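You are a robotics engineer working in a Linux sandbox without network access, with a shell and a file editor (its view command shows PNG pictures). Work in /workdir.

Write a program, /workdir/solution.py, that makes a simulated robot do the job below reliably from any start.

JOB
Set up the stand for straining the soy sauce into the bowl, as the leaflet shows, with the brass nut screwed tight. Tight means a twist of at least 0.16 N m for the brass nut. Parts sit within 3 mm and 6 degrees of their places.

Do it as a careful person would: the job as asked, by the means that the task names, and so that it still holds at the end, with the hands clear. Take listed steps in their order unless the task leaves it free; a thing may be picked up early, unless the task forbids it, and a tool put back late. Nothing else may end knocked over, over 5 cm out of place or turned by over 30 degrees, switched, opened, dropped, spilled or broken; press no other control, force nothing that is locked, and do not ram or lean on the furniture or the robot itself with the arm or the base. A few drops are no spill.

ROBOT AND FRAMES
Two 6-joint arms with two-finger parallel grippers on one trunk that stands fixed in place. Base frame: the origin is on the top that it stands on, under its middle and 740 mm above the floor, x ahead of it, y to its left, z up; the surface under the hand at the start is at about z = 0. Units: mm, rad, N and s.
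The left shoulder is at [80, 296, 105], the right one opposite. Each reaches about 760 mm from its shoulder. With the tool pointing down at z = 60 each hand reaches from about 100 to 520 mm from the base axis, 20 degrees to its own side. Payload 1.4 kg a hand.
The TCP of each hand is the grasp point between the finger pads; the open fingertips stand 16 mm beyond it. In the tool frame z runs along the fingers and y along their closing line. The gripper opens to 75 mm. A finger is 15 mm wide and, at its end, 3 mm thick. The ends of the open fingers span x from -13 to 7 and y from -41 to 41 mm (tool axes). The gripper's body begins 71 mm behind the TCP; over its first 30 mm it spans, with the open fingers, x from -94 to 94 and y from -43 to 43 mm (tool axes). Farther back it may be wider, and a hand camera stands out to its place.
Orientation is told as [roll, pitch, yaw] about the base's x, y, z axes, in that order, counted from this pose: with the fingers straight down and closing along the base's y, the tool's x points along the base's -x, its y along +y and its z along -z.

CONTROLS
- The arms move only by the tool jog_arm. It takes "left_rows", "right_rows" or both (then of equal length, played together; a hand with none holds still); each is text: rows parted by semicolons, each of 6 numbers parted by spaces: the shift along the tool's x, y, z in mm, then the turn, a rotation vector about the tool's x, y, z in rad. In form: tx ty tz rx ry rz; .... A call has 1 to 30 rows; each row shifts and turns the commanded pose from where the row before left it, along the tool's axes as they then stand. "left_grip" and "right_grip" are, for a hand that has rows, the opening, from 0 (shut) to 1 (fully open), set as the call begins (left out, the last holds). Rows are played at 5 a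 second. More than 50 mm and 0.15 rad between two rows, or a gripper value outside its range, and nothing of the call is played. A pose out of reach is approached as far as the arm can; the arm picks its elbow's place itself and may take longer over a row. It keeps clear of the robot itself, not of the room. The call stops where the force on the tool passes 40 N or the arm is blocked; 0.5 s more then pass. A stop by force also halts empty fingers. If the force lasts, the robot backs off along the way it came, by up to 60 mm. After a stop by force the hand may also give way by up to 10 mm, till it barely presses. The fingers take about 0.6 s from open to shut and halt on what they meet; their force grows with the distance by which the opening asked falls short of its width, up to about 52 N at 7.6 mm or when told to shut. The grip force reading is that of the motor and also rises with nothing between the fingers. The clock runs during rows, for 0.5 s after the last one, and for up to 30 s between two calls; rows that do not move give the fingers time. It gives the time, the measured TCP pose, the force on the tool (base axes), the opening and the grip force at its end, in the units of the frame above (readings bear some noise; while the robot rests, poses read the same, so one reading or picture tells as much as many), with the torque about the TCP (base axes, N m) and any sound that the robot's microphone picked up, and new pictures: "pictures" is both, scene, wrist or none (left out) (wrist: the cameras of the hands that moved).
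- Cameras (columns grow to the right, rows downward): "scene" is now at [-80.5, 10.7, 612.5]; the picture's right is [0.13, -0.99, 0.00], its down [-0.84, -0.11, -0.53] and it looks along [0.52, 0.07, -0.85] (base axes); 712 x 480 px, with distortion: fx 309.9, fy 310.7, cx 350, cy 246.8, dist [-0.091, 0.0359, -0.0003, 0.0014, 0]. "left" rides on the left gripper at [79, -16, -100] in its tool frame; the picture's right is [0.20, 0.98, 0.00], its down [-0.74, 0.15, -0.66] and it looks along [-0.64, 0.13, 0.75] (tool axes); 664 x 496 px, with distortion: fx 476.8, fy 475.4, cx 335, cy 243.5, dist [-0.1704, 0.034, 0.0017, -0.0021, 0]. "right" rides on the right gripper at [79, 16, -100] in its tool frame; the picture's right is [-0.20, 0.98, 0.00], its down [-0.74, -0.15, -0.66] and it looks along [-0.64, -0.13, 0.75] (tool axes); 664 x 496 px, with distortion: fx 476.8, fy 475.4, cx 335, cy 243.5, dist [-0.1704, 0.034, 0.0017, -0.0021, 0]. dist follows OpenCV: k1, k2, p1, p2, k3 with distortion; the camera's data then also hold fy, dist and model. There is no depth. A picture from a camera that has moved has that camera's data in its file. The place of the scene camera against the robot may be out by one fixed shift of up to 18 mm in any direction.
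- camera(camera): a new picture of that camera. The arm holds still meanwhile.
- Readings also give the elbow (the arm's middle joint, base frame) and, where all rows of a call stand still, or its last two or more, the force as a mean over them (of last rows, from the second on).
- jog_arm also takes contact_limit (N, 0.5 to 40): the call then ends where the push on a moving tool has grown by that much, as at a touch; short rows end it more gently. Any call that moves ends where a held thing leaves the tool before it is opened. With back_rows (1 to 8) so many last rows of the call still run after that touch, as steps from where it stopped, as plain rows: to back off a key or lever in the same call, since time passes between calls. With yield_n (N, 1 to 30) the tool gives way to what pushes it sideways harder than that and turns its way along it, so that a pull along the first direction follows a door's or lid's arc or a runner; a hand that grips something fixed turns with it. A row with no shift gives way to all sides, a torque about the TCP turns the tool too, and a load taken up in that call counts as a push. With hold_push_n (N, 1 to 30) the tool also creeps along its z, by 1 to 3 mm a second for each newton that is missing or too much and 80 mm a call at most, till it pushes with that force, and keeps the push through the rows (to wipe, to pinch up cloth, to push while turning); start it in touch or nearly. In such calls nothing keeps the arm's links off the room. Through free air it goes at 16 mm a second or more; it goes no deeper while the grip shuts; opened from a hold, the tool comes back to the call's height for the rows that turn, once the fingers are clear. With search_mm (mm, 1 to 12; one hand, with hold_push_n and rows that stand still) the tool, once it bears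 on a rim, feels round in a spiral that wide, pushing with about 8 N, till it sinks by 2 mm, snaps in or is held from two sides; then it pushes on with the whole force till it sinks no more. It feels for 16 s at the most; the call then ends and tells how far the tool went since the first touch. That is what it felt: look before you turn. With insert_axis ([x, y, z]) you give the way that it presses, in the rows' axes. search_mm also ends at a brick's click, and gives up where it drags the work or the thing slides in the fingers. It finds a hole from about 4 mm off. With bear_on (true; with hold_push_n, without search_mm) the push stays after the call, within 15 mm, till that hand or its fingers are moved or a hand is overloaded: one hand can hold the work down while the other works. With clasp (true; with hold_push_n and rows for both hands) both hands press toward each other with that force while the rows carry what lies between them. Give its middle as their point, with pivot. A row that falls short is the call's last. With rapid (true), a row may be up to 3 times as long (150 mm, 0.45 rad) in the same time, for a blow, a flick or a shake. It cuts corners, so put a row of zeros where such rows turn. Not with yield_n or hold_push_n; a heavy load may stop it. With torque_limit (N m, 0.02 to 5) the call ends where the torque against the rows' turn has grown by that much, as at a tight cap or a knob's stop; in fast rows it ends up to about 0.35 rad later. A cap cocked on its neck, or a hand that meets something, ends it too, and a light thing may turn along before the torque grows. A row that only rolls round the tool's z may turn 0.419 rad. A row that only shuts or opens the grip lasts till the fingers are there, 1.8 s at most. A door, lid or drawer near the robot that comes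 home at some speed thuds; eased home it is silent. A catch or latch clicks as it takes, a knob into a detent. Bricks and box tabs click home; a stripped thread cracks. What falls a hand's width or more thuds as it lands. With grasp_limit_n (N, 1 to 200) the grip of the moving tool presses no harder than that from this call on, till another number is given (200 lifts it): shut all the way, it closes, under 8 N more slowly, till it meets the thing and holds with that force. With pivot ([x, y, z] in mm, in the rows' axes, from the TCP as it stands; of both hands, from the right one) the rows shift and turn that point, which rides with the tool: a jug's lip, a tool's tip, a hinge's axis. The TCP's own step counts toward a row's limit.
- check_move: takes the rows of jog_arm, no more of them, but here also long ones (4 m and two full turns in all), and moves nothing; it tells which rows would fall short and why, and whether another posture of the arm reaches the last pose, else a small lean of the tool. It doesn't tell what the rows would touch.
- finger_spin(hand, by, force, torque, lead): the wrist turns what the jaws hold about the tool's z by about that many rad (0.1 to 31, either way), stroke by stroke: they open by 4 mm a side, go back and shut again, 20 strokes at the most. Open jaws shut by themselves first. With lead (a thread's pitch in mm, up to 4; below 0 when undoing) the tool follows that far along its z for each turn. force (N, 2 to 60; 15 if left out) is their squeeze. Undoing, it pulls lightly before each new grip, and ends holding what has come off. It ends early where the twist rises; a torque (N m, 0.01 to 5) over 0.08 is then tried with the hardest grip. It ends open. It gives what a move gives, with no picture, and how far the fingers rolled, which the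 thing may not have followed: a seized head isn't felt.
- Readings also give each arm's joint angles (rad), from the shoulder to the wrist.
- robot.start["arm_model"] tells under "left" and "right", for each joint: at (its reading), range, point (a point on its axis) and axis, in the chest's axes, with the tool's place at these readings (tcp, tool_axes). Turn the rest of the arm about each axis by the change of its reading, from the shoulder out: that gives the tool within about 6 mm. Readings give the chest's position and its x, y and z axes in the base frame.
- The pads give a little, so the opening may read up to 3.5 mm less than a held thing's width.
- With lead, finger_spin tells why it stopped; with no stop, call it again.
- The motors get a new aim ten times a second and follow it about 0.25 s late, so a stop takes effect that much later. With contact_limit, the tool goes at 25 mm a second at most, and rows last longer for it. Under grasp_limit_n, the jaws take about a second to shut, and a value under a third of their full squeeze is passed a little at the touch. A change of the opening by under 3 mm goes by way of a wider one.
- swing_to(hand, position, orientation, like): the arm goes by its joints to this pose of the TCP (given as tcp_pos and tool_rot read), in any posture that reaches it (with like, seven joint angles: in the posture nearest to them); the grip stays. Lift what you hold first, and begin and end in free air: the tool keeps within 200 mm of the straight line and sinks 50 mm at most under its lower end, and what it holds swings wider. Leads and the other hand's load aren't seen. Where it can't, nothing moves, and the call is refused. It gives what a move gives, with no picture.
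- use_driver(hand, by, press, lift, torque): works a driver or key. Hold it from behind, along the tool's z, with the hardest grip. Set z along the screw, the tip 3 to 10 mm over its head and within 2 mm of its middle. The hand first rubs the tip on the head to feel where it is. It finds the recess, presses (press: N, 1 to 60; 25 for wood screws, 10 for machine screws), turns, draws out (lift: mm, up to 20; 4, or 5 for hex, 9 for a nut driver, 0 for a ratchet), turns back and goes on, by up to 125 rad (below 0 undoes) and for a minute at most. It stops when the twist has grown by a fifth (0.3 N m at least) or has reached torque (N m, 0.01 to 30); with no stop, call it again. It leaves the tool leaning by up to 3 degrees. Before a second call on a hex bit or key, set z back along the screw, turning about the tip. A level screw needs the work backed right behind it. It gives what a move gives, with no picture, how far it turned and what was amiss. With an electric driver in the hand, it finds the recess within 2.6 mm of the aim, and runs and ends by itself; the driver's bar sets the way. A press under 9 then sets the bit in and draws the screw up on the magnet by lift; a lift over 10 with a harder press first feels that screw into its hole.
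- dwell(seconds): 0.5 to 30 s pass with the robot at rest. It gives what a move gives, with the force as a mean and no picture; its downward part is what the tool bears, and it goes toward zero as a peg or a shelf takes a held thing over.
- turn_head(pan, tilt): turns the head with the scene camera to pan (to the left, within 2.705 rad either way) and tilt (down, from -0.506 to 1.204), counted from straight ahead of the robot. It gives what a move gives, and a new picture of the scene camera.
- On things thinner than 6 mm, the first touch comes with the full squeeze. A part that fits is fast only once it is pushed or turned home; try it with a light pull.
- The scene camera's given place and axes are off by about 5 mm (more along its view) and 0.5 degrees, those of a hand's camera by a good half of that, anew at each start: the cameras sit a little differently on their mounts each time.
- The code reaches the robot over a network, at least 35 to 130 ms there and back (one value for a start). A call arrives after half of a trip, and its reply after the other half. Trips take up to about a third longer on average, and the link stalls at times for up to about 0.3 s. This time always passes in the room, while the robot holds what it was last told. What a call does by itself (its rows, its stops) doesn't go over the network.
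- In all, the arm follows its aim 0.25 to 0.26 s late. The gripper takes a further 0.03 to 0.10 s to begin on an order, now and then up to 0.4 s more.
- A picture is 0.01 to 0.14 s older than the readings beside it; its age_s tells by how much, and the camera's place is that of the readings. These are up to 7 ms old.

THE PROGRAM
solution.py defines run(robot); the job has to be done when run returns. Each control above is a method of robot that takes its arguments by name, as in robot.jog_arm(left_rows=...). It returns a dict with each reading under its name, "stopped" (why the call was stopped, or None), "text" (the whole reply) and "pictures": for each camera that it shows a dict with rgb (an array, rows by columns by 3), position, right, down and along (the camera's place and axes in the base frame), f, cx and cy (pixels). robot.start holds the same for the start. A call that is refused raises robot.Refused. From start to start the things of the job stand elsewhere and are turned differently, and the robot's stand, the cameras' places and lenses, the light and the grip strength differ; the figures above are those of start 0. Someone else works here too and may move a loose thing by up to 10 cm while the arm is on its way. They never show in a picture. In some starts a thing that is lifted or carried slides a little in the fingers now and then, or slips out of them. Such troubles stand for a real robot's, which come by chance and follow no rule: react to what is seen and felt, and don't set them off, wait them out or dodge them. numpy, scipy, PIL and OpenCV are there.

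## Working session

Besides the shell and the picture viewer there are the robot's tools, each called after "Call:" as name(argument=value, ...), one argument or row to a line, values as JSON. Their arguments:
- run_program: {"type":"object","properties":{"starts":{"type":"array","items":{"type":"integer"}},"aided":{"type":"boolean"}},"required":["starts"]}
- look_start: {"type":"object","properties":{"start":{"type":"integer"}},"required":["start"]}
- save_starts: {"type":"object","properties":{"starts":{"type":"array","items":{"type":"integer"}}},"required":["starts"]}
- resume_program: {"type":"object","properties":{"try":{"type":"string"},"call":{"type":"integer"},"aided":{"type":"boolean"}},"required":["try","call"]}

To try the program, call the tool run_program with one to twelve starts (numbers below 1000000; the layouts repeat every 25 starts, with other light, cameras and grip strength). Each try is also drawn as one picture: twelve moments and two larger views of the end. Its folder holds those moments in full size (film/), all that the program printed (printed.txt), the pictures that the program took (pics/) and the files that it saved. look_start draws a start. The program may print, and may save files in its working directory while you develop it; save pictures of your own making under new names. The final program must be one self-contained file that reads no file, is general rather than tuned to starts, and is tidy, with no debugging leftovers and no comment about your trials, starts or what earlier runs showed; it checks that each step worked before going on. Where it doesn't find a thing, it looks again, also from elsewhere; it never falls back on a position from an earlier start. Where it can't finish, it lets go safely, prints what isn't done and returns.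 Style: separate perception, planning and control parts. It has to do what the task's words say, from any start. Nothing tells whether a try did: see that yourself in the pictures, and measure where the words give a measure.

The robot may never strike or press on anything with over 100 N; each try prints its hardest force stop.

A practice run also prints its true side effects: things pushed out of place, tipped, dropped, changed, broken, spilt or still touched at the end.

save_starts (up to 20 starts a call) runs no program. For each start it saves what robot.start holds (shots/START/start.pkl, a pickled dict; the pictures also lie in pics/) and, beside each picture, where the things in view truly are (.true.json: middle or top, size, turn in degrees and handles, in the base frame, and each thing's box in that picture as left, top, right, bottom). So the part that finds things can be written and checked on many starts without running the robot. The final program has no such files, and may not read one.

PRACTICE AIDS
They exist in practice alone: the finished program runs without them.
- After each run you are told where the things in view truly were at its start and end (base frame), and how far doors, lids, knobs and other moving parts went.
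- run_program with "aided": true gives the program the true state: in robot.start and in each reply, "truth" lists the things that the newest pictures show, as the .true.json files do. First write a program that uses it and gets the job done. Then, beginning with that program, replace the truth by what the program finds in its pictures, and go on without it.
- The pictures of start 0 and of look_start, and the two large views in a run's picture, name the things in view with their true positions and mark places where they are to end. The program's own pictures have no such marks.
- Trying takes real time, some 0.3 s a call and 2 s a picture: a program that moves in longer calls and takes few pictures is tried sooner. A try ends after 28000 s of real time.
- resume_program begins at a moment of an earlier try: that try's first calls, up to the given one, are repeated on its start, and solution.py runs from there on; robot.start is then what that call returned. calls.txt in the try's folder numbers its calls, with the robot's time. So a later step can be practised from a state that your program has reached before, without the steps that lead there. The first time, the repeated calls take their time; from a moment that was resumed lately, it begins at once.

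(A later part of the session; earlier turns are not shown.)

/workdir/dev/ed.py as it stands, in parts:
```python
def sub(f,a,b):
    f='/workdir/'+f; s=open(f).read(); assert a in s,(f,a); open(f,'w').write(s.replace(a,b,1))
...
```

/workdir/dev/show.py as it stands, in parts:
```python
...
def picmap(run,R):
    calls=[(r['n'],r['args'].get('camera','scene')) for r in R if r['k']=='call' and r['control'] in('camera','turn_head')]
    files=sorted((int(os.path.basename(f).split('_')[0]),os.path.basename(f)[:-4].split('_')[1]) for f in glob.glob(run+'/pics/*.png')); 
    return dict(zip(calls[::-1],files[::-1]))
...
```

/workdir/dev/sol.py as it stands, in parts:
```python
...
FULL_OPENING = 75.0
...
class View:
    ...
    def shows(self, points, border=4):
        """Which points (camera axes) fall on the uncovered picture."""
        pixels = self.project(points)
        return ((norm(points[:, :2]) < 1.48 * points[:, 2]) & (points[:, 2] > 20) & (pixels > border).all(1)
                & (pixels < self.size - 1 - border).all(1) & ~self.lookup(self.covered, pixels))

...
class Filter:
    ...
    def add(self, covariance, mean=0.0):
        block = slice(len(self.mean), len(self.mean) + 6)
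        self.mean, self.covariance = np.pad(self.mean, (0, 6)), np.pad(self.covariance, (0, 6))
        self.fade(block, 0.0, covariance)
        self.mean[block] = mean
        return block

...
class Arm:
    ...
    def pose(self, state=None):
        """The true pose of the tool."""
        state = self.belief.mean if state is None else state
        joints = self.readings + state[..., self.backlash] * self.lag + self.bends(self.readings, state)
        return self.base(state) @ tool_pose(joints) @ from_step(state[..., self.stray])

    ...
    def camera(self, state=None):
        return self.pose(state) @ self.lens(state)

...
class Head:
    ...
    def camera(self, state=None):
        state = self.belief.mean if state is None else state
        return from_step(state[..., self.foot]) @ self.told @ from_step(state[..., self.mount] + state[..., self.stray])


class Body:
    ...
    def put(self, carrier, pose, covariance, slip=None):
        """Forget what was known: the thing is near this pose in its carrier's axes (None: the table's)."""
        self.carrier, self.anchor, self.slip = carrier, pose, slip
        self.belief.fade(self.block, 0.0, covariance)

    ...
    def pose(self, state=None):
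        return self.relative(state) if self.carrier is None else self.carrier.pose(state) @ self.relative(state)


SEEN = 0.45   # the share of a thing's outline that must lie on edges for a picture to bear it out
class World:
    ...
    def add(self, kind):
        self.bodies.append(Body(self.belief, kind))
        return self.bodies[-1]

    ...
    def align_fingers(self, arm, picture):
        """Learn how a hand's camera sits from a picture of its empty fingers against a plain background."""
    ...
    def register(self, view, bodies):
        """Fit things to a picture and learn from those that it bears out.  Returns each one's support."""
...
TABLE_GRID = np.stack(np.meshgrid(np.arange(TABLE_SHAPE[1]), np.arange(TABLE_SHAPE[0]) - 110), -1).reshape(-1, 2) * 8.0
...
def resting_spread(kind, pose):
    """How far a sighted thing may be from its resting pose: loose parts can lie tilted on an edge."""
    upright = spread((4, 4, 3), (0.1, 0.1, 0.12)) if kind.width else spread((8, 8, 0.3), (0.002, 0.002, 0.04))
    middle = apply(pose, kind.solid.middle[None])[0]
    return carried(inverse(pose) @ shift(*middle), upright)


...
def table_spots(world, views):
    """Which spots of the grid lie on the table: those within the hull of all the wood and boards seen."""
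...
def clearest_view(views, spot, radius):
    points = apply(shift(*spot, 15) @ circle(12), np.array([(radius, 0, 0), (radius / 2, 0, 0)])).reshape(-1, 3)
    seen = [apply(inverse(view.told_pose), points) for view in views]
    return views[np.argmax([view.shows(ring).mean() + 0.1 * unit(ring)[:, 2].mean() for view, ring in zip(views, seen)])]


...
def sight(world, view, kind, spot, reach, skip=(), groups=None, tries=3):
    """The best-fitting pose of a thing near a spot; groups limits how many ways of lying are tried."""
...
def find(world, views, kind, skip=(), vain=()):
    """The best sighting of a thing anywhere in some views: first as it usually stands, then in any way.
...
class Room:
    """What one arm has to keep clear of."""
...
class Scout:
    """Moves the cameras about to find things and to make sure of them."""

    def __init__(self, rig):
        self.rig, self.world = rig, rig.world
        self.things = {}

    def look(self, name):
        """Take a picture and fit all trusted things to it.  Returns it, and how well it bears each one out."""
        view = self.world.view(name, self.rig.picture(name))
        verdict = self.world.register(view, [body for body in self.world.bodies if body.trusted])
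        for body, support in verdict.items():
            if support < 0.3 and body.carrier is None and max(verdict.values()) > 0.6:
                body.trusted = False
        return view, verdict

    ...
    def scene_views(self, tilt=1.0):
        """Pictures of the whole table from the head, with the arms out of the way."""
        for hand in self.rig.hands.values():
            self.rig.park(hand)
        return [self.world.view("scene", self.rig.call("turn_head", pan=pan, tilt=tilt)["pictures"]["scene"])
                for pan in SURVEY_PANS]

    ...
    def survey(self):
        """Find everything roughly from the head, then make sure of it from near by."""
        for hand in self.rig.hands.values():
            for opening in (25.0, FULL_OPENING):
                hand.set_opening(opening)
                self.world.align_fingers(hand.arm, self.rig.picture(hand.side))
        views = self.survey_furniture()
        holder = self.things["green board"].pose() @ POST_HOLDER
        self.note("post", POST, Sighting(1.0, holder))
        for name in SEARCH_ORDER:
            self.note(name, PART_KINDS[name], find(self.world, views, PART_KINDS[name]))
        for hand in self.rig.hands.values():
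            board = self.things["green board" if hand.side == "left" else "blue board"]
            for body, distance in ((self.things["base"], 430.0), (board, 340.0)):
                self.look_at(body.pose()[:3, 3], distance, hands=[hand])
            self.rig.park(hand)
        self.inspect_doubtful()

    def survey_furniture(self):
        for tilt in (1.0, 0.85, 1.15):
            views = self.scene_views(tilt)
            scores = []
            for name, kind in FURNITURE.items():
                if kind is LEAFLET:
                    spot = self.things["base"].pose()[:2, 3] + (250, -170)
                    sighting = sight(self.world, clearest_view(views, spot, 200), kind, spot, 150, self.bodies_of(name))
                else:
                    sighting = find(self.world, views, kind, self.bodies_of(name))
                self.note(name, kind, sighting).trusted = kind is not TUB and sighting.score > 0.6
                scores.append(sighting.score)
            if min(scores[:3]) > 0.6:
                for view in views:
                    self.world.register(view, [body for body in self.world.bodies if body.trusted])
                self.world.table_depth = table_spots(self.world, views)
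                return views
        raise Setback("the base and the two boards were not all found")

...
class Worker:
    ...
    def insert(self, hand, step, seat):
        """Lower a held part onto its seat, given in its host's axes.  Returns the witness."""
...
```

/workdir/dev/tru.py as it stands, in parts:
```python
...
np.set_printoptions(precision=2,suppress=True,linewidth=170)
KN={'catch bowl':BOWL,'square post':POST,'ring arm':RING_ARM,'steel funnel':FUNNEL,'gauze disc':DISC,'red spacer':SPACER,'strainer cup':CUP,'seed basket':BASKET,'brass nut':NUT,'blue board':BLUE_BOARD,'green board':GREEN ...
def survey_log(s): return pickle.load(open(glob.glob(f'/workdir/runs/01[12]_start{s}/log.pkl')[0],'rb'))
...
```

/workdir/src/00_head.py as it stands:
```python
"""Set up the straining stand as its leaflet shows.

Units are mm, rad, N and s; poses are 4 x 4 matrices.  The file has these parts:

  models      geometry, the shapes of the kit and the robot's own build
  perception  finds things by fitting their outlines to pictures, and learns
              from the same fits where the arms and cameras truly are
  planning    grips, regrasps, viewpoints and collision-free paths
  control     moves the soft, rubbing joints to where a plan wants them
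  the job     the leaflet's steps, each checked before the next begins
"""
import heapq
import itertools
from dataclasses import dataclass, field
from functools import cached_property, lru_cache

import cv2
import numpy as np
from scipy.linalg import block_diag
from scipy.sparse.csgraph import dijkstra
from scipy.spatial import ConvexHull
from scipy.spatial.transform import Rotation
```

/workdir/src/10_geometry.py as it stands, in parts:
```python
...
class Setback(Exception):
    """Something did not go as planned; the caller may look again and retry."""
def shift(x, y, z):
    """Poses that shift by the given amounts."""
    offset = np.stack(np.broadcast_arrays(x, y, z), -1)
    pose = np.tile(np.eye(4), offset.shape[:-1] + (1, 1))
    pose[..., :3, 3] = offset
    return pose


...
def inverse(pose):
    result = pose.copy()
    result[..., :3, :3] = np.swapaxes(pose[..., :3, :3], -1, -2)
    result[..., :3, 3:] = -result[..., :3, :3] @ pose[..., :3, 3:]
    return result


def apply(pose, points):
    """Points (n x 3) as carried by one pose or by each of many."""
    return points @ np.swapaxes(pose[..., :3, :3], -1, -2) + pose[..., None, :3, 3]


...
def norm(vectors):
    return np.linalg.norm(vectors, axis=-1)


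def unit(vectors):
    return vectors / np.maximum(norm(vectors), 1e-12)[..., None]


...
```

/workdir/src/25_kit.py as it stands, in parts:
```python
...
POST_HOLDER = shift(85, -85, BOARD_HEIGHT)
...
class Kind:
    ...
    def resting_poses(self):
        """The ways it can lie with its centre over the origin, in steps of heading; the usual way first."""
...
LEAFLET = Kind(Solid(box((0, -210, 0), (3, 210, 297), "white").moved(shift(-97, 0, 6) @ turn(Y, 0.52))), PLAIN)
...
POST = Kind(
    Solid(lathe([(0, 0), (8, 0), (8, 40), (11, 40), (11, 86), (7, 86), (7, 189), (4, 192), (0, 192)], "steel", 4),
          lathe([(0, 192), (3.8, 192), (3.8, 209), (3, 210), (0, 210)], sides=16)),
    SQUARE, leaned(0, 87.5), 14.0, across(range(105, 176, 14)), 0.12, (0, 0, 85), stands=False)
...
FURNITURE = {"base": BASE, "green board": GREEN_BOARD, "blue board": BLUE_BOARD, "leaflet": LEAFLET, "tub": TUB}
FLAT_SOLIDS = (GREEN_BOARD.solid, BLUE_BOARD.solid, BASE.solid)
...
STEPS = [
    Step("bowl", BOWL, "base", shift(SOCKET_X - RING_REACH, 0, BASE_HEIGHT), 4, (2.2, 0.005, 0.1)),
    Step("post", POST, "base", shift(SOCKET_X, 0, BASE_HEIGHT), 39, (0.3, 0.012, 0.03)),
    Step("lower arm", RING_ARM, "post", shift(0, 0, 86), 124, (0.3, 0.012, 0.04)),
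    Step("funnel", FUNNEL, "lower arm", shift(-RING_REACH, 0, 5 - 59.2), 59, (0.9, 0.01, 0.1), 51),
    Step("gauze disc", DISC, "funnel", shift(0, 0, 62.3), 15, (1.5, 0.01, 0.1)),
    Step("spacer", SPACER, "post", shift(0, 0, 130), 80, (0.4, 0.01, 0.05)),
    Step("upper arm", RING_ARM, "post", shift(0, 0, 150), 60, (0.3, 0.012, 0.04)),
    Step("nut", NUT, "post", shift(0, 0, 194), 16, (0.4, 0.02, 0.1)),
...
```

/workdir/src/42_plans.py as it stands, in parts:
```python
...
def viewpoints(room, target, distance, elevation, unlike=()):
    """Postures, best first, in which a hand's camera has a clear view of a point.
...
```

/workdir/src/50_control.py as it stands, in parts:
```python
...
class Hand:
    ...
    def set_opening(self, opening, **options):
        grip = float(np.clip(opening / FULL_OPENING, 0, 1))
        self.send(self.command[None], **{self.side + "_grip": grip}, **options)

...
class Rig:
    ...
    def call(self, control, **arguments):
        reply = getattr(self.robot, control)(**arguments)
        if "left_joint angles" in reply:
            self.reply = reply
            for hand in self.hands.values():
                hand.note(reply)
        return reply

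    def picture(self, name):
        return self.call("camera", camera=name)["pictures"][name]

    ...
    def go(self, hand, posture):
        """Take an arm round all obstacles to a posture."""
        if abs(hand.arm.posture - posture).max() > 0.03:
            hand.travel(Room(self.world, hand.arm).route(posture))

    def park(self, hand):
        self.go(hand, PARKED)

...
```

```bash
cd /workdir; cat > src/60_scout.py <<'EOF'
# =============================================================================
# The job: looking
# =============================================================================

SURVEY_PANS = (-0.6, 0.0, 0.6)
SEARCH_ORDER = ("bowl", "spacer", "gauze disc", "nut", "basket", "lower arm", "upper arm", "cup", "funnel")
PART_KINDS = {step.part: step.kind for step in STEPS}
LIKELY, SURE = 0.55, 0.76   # scores of a sighting that is worth a closer look, and of one that needs none


class Scout:
    """Moves the cameras about to find things and to make sure of them."""

    def __init__(self, rig):
        self.rig, self.world = rig, rig.world
        self.things = {}

    def look(self, name):
        """Take a picture and fit all trusted things to it.  Returns it, and how well it bears each one out."""
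        view = self.world.view(name, self.rig.picture(name))
        verdict = self.world.register(view, [body for body in self.world.bodies if body.trusted])
        for body, support in verdict.items():
            if support < 0.3 and body.carrier is None and body.kind.width and max(verdict.values()) > 0.6:
                body.trusted = False
        return view, verdict

    def aim(self, target, distance, elevation, unlike=(), hands=None):
        """Bring the camera of an empty hand to a clear view of a point.  Returns that hand, or None."""
        hands = hands or [hand for hand in self.rig.hands.values() if not hand.arm.load]
        for crowded in (True, False):
            choices = [(cost + index, hand, posture) for hand in hands for index, (cost, posture) in enumerate(
                viewpoints(Room(self.world, hand.arm), target, distance, elevation, unlike)[:3])]
            for _, hand, posture in sorted(choices, key=lambda choice: choice[0]):
                with suppress(Setback):
                    self.rig.go(hand, posture)
                    return hand
            if crowded:
                for hand in hands:
                    self.rig.park(hand)
        return None

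    def scene_views(self, tilt):
        """Pictures of the whole table from the head, with the arms out of the way."""
        for hand in self.rig.hands.values():
            self.rig.park(hand)
        return [self.world.view("scene", self.rig.call("turn_head", pan=pan, tilt=tilt)["pictures"]["scene"])
                for pan in SURVEY_PANS]

    def note(self, name, kind, pose):
        """Believe a thing to lie about so."""
        if name not in self.things:
            self.things[name] = self.world.add(kind)
        self.things[name].put(None, pose, resting_spread(kind, pose))
        return self.things[name]

    def survey(self):
        """Find everything roughly from the head, then make sure of it from near by."""
        for hand in self.rig.hands.values():
            for opening in (25.0, FULL_OPENING):
                hand.set_opening(opening)
                self.world.align_fingers(hand.arm, self.rig.picture(hand.side))
        views = self.survey_furniture()
        self.note("post", POST, self.things["green board"].pose() @ POST_HOLDER)
        for name in SEARCH_ORDER:
            self.note(name, PART_KINDS[name], find(self.world, views, PART_KINDS[name]).pose)
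        for hand in self.rig.hands.values():
            board = self.things["green board" if hand.side == "left" else "blue board"]
            for body, distance in ((self.things["base"], 430.0), (board, 340.0)):
                if self.aim(body.pose()[:3, 3], distance, 0.75, hands=[hand]):
                    self.look(hand.side)
            self.rig.park(hand)

    def survey_furniture(self):
        """Find the landmarks and the larger obstacles.  Returns the head's pictures."""
        for tilt in (1.0, 0.85, 1.15):
            views = self.scene_views(tilt)
            for name, kind in FURNITURE.items():
                skip = [self.things.get(name)]
                if kind is LEAFLET:
                    spot = self.things["base"].pose()[:2, 3] + (250, -170)
                    sighting = sight(self.world, clearest_view(views, spot, 200), kind, spot, 150, skip)
                else:
                    sighting = find(self.world, views, kind, skip)
                self.note(name, kind, sighting.pose).trusted = kind.solid in FLAT_SOLIDS and sighting.score > 0.6
            landmarks = [body for body in self.world.bodies if body.solid in FLAT_SOLIDS]
            if all(body.trusted for body in landmarks):
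                for view in views:
                    self.world.register(view, landmarks)
                self.world.table_depth = table_spots(self.world, views)
                return views
        raise Setback("the base and the two boards were not all found")

    def doubtful(self):
        """The parts that have only been seen from afar, or are not where they were."""
        return {name: body for name, body in self.things.items() if body.kind.width and not body.trusted}

    def clear_doubts(self, needed):
        """Look closely at all doubtful parts and search for those that are missing, at any rate for the needed one."""
        for name in sorted(self.doubtful(), key=lambda name: self.things[name].pose()[1, 3]):
            if not self.things[name].trusted:
                self.inspect(name)
        for name in self.doubtful():
            if not self.things[name].trusted and not self.seek(name, thorough=name == needed) and name == needed:
                raise Setback("it was not found")

    def confirm(self, view, name, spot, reach):
        """Trust a part if a close picture shows it plainly near a spot.  Returns the sighting's score.

        A missing part that looks much like it is trusted instead if it fits better.
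        """
        doubtful, kind = self.doubtful(), self.things[name].kind
        rivals = {name: kind} | {other: body.kind for other, body in doubtful.items()
                                 if body.kind.colour == kind.colour and body.kind is not kind and body.kind is not POST}
        for groups in (1, None):
            sightings = {other: sight(self.world, view, rival, spot, reach, doubtful.values(), groups)
                         for other, rival in rivals.items()}
            winner = max(sightings, key=lambda other: sightings[other].score)
            if sightings[winner].score > 0.9:
                break
        if sightings[winner].score > SURE:
            if winner != name:
                x, y, _ = rivals[winner].centre(self.things[winner].pose())
                self.note(name, kind, shift(x, y, 0) @ kind.resting_poses[0][0])
            body = self.note(winner, rivals[winner], sightings[winner].pose)
            body.trusted = self.world.register(view, [body]).get(body, 0.0) >= SEEN
        return sightings[name].score

    def inspect(self, name):
        """Look closely where a part is believed to be, and again from elsewhere while it seems to be near."""
        body, unlike = self.things[name], []
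        for _ in range(3):
            spot = body.kind.centre(body.pose())
            hand = self.aim(spot, 200 + 1.2 * body.solid.radius, 0.75, unlike)
            if not hand:
                break
            view = self.look(hand.side)[0]
            unlike.append(view.source.camera()[:3, 2])
            score = self.confirm(view, name, spot[:2], 25.0)
            for other, neighbour in self.doubtful().items():
                centre = neighbour.kind.centre(neighbour.pose())
                seen = apply(inverse(view.source.camera()), centre[None])
                if (other != name and not neighbour.trusted and norm(seen[0]) < 380 and unit(seen[0])[2] > 0.88
                        and view.shows(seen)[0]):
                    self.confirm(view, other, centre[:2], 25.0)
            if body.trusted:
                break
            sighting = find(self.world, [view], body.kind, self.doubtful().values())
            if sighting.score > max(score, LIKELY):
                self.note(name, body.kind, sighting.pose)
            elif score < LIKELY:
                break
        return body.trusted

    def leads(self, name, thorough):
        """Sightings of a missing part: from the head, and if thorough from the hands all over the table."""
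        kind, vain = self.things[name].kind, []
        last_seen = kind.centre(self.things[name].pose())[:2]
        for tilt in (1.0, 1.15)[:1 + thorough]:
            views = self.scene_views(tilt)
            for _ in range(3):
                sighting = find(self.world, views, kind, self.doubtful().values(), vain)
                if sighting.score > 0:
                    vain.append(kind.centre(sighting.pose)[:2])
                    yield sighting
        for spot in sweep_spots(self.world, last_seen) if thorough else ():
            hand = self.aim(np.r_[spot, 20], 340.0, 0.9)
            if hand:
                sighting = find(self.world, [self.look(hand.side)[0]], kind, self.doubtful().values())
                if sighting.score > LIKELY:
                    yield sighting

    def seek(self, name, thorough):
        """Follow up leads till a part is found."""
        body = self.things[name]
        for sighting in self.leads(name, thorough):
            self.note(name, body.kind, sighting.pose)
            if self.inspect(name):
                break
        return body.trusted
EOF
cat >> src/42_plans.py <<'EOF'


def sweep_spots(world, first):
    """Spots that between them cover the part of the table within reach, the nearest to a given one first."""
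    spots = TABLE_GRID[(world.table_depth > 40) & (TABLE_GRID[:, 0] > 90) & (TABLE_GRID[:, 0] < 560)]
    spots = spots[np.argsort(norm(spots - first))]
    while len(spots):
        yield spots[0]
        spots = spots[norm(spots - spots[0]) > 200]
EOF
python3 - <<'EOF'
import sys; sys.path.insert(0,'dev')
from ed import *
sub('src/00_head.py','import heapq\nimport itertools\nfrom dataclasses import dataclass, field\n','import itertools\nfrom contextlib import suppress\nfrom dataclasses import dataclass\n')
sub('src/50_control.py','''        reply = getattr(self.robot, control)(**arguments)
''','''        try:
            reply = getattr(self.robot, control)(**arguments)
        except self.robot.Refused as refusal:
            raise Setback(f"{control} was refused: {refusal}") from refusal
''')
EOF
cat dev/ed.py; cat build.py; cat dev/show.py; cat dev/calls.py; cat dev/tru.py; ls runs/016_start0 | head -20
```

```text
def sub(f,a,b):
    f='/workdir/'+f; s=open(f).read(); assert a in s,(f,a); open(f,'w').write(s.replace(a,b,1))
def cut(f,a,b,new):
    f='/workdir/'+f; s=open(f).read(); i=s.index(a); j=s.index(b,i) if b else len(s); open(f,'w').write(s[:i]+new+s[j:])
import glob,sys
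src='\n\n'.join(open(f).read() for f in sorted(glob.glob('/workdir/src/*.py')))
open('/workdir/dev/sol.py','w').write(src)
if len(sys.argv)>1:
    if sys.argv[1]=='final': open('/workdir/solution.py','w').write(src)
    else: open('/workdir/solution.py','w').write(src+'\n\n'+'\n\n'.join(open(f).read() for f in sys.argv[1:]))
from tru import *
from t_play_load import load
import sys,os
KK={**FURNITURE,**PART_KINDS}
def pic(run,n,name):
    f=f'{run}/pics/{n:03d}_{name}'; j=json.load(open(f+'.json')); j['rgb']=cv2.imread(f+'.png')[...,::-1].copy(); return j
def rundir(t): return glob.glob(f'/workdir/runs/{t}*')[0]
def picmap(run,R):
    calls=[(r['n'],r['args'].get('camera','scene')) for r in R if r['k']=='call' and r['control'] in('camera','turn_head')]
    files=sorted((int(os.path.basename(f).split('_')[0]),os.path.basename(f)[:-4].split('_')[1]) for f in glob.glob(run+'/pics/*.png')); 
    return dict(zip(calls[::-1],files[::-1]))
if __name__=='__main__':
    run=rundir(sys.argv[1]); R=load(run+'/rec.pkl'); M=picmap(run,R); ims=[]; raw='raw' in sys.argv; zoom='zoom' in sys.argv
    for n in [int(a) for a in sys.argv[2:] if a.isdigit()]:
        key=[k for k in M if k[0]==n][0]; v=View(pic(run,*M[key])); rr=[r for r in R if r['k']=='reg' and r['pic'][0]==n]; sc=2 if zoom else 1
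        im=cv2.resize(v.rgb[...,::-1],None,fx=sc,fy=sc,interpolation=cv2.INTER_CUBIC)
        if rr and not raw: im=overlay(v,rr[-1]['cam'],[(KK[k].solid,p) for k,p in rr[-1]['bodies']],sc)
        if zoom: im=im[140:640,330:1000].copy()
        cv2.putText(im,str(key),(5,20),0,.6,(0,255,255),2); ims.append(im)
    mont(ims,'/workdir/view/m1.png',min(len(ims),2 if len(ims)<=4 else 3),1 if len(ims)<=4 else .8)
from show import *
run=rundir(sys.argv[1]); R=[r for r in load(run+'/rec.pkl') if r['k']=='call']; side=sys.argv[2]; a,b=int(sys.argv[3]),int(sys.argv[4])
np.set_printoptions(precision=1,linewidth=200,formatter={'float':lambda x:f'{x:6.1f}'}); q0=None
for r in R:
    if a<=r['n']<=b and r['control']!='camera':
        q=read_joints(r['rep'],side); q0=q if q0 is None else q0
        print(r['n'],'cmd',(r['cmd'][side]-q0)*1e3,'read',(q-q0)*1e3,'lag',(q-r['cmd'][side])*1e3,r['rep'][side+'_force'])
print(weight_torques(q0))
from sol import *
import pickle,glob,json,time
from mont import mont
np.set_printoptions(precision=2,suppress=True,linewidth=170)
KN={'catch bowl':BOWL,'square post':POST,'ring arm':RING_ARM,'steel funnel':FUNNEL,'gauze disc':DISC,'red spacer':SPACER,'strainer cup':CUP,'seed basket':BASKET,'brass nut':NUT,'blue board':BLUE_BOARD,'green board':GREEN_BOARD,'slate base':BASE,'washing tub':TUB,'straining stand leaflet':LEAFLET}
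def survey_log(s): return pickle.load(open(glob.glob(f'/workdir/runs/01[12]_start{s}/log.pkl')[0],'rb'))
def truth(L):
    out={}
    for e in L:
        for t in e['rep'].get('truth',[]):
            if t['name'] in KN: out[(t['name'],round(t['centre'][0]/30) if t['name']=='ring arm' else 0,round(t['centre'][1]/30) if t['name']=='ring arm' else 0)]=t
    return list(out.values())
def tpose(t):
    k=KN[t['name']]; yaw=np.radians(t['yaw']+(0 if k in(CUP,TUB) else 90))
    return shift(*t['centre'])@turn(Z,yaw)@shift(*-(k.solid.middle if k not in (TUB,LEAFLET) else np.array([0,0,t['centre'][2]])))
STARTS=[s for s in range(25) if s!=17]
def overlay(view,cam,items,scale=1,col=(255,0,255),im=None):
    if im is None: im=cv2.resize(view.rgb[...,::-1],None,fx=scale,fy=scale,interpolation=cv2.INTER_CUBIC)
    C=inverse(cam)
    for i,(s,M) in enumerate(items):
        P=s.outline(C@M,3/view.focal[0]/scale**.5)[0]; Xc=apply(C@M,P); Xc=Xc[view.shows(Xc)]
        for s2,M2 in items: Xc=Xc[~s2.hides(C@M2,Xc)]
        for u in (view.project(Xc)+.5)*scale-.5: cv2.circle(im,(int(u[0]*16),int(u[1]*16)),9,col,-1,cv2.LINE_AA,4)
    return im
calls.txt
ck_bowl.pkl
ck_survey.pkl
film
film.png
log.txt
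pics
printed.txt
rec.pkl
solution.py
```

```bash
cd /workdir; grep -h "opening" runs/016_start*/log.txt | grep " 0.0 " | head -20; grep -n -B3 -A6 "STOPPED" runs/016_start2/log.txt | cut -c1-260; grep -h "hold " runs/016_start6/log.txt | head -30 | cut -c1-200
```

```text
[49 118s] opening left 0.0 -> 4.4 26.8
[86 170s] opening left 0.0 -> 13.9 25.5
[47 108s] opening right 0.0 -> 4.5 30.5
[89 172s] opening left 0.0 -> 13.7 27.3
[132 239s] opening left 0.0 -> 25.8 24.2
[188 315s] opening right 0.0 -> 56.6 24.3
[69 201s] opening right 0.0 -> 4.2 27.4
[111 260s] opening right 0.0 -> 13.9 24.2
[152 320s] opening right 0.0 -> 25.5 25.3
[54 132s] opening right 0.0 -> 4.5 29.1
238-[186 312s]   reg (186, 'right') [-0.3  0.2 -0.4  2.4  0.7  0.8] 0.6s base:0.77 post:0.74 funnel:0.85 
239-[187 314s] trim 1 err [0.5 0.6 0.4] [-5.1 -2.5  5.3] bias [ 0.4 -1.4 -1.2  0.5  2.3 -3.6] f [1.0, 0.97, 0.95, 0.82, 1.23, 1.02]
240-[188 315s] opening right 0.0 -> 56.6 24.3
241:[189 318s] STOPPED stopped in row 5 (right hand): the held thing left the tool; the commanded pose is now the measured one
242-[190 318s] SETBACK the right arm was stopped: stopped in row 5 (right hand): the held thing left the tool; the commanded pose is now the measured one
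243-[190 318s] Traceback (most recent call last):
244-  File "solution.py", line 2330, in run
245-    try: (RUN if 'RUN' in globals() else _run)(robot)
246-         ~~~~~~~~~~~~~~~~~~~~~~~~~~~~~~~~~~~~~^^^^^^^
247-  File "solution.py", line 2339, in RUN
[71 202s] hold bowl tcp [-14.   42.5  33.2] z [0.51, -0.02, -0.86] | off [  95.5 -308.    18.9] [-36.3  18.9] yaw -1
[73 208s] hold bowl tcp [-12.5  42.   32.8] z [0.51, -0.04, -0.86] | off [-2.2 -0.2 19.6] [12.8  1.9] yaw 792
[79 217s] hold bowl tcp [-13.3  42.3  33.2] z [0.51, -0.03, -0.86] | off [ 0.6  0.6 11.4] [ 1.8 -2.1] yaw 788
[83 221s] hold bowl tcp [-13.4  42.1  33.1] z [0.51, -0.03, -0.86] | off [-0.4  0.9  6.5] [ 6.2 -7.2] yaw 781
[88 226s] hold bowl tcp [-13.5  42.1  33.2] z [0.51, -0.03, -0.86] | off [ 0.7 -1.1  1.9] [-0.7  1.7] yaw 775
[91 229s] hold bowl tcp [-13.7  41.9  33. ] z [0.51, -0.02, -0.86] | off [1.7 0.6 0.3] [-8.4 -6.2] yaw 768
[113 262s] hold post tcp [ -1.3   0.5 169. ] z [0.95, -0.0, -0.31] | off [ 17.3 167.5  31. ] [46.  -8.3] yaw 10
[115 266s] hold post tcp [ -2.    0.6 168.5] z [0.95, -0.0, -0.31] | off [-2. -2. 50.] [16.7 -2.2] yaw 6
[122 276s] hold post tcp [ -2.8   0.8 168.5] z [0.94, 0.0, -0.34] | off [ 0.2 -1.6 45.8] [3.7 1.1] yaw -3
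[128 281s] hold post tcp [ -3.    0.8 168.3] z [0.94, 0.0, -0.33] | off [-0.6 -2.  43.1] [-2.6  3.3] yaw -7
[133 287s] hold post tcp [ -2.9   0.8 168.5] z [0.94, 0.0, -0.33] | off [-0.   0.1 31. ] [-1.9  3.9] yaw 5
[138 296s] hold post tcp [ -2.9   0.8 168.3] z [0.95, -0.01, -0.33] | off [-0.  -0.4  0.4] [ 8.5 -1.6] yaw 2
[154 322s] hold lower arm tcp [-7.1 -0.  42.2] z [0.81, 0.02, -0.58] | off [-78.6 380.6 -71.6] [ 9.4 10.9] yaw 360
[156 328s] hold lower arm tcp [-7.3 -0.  42.3] z [0.81, 0.01, -0.59] | off [ -1.2  -2.  135.4] [ 4.8 -0.5] yaw 5
[162 337s] hold lower arm tcp [-7.8 -0.  42.2] z [0.81, 0.01, -0.59] | off [  1.4  -0.7 133.2] [-10.4   0.9] yaw -3
[167 341s] hold lower arm tcp [-7.7 -0.1 42.2] z [0.81, 0.01, -0.59] | off [  0.1   0.1 128.1] [1.7 3.6] yaw 7
[170 344s] hold lower arm tcp [-7.7 -0.  42.2] z [0.81, 0.01, -0.59] | off [  0.4  -0.3 114.7] [0.4 1.9] yaw 4
[173 347s] hold lower arm tcp [-7.3 -0.  42.1] z [0.81, 0.01, -0.59] | off [-0.5  0.  76.9] [5.4 8.9] yaw -5
[176 351s] hold lower arm tcp [-7.1  0.1 42.1] z [0.81, 0.01, -0.59] | off [-0.7  0.1 37.2] [ 6.3 -0.7] yaw 0
[179 354s] hold lower arm tcp [-7.   0.  42.1] z [0.81, 0.01, -0.59] | off [-0.1 -0.4 -0. ] [5.8 9.4] yaw -8
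[186 364s] SETBACK no way was found to hold it
    raise Setback("no way was found to hold it")
<run_path>.Setback: no way was found to hold it
```

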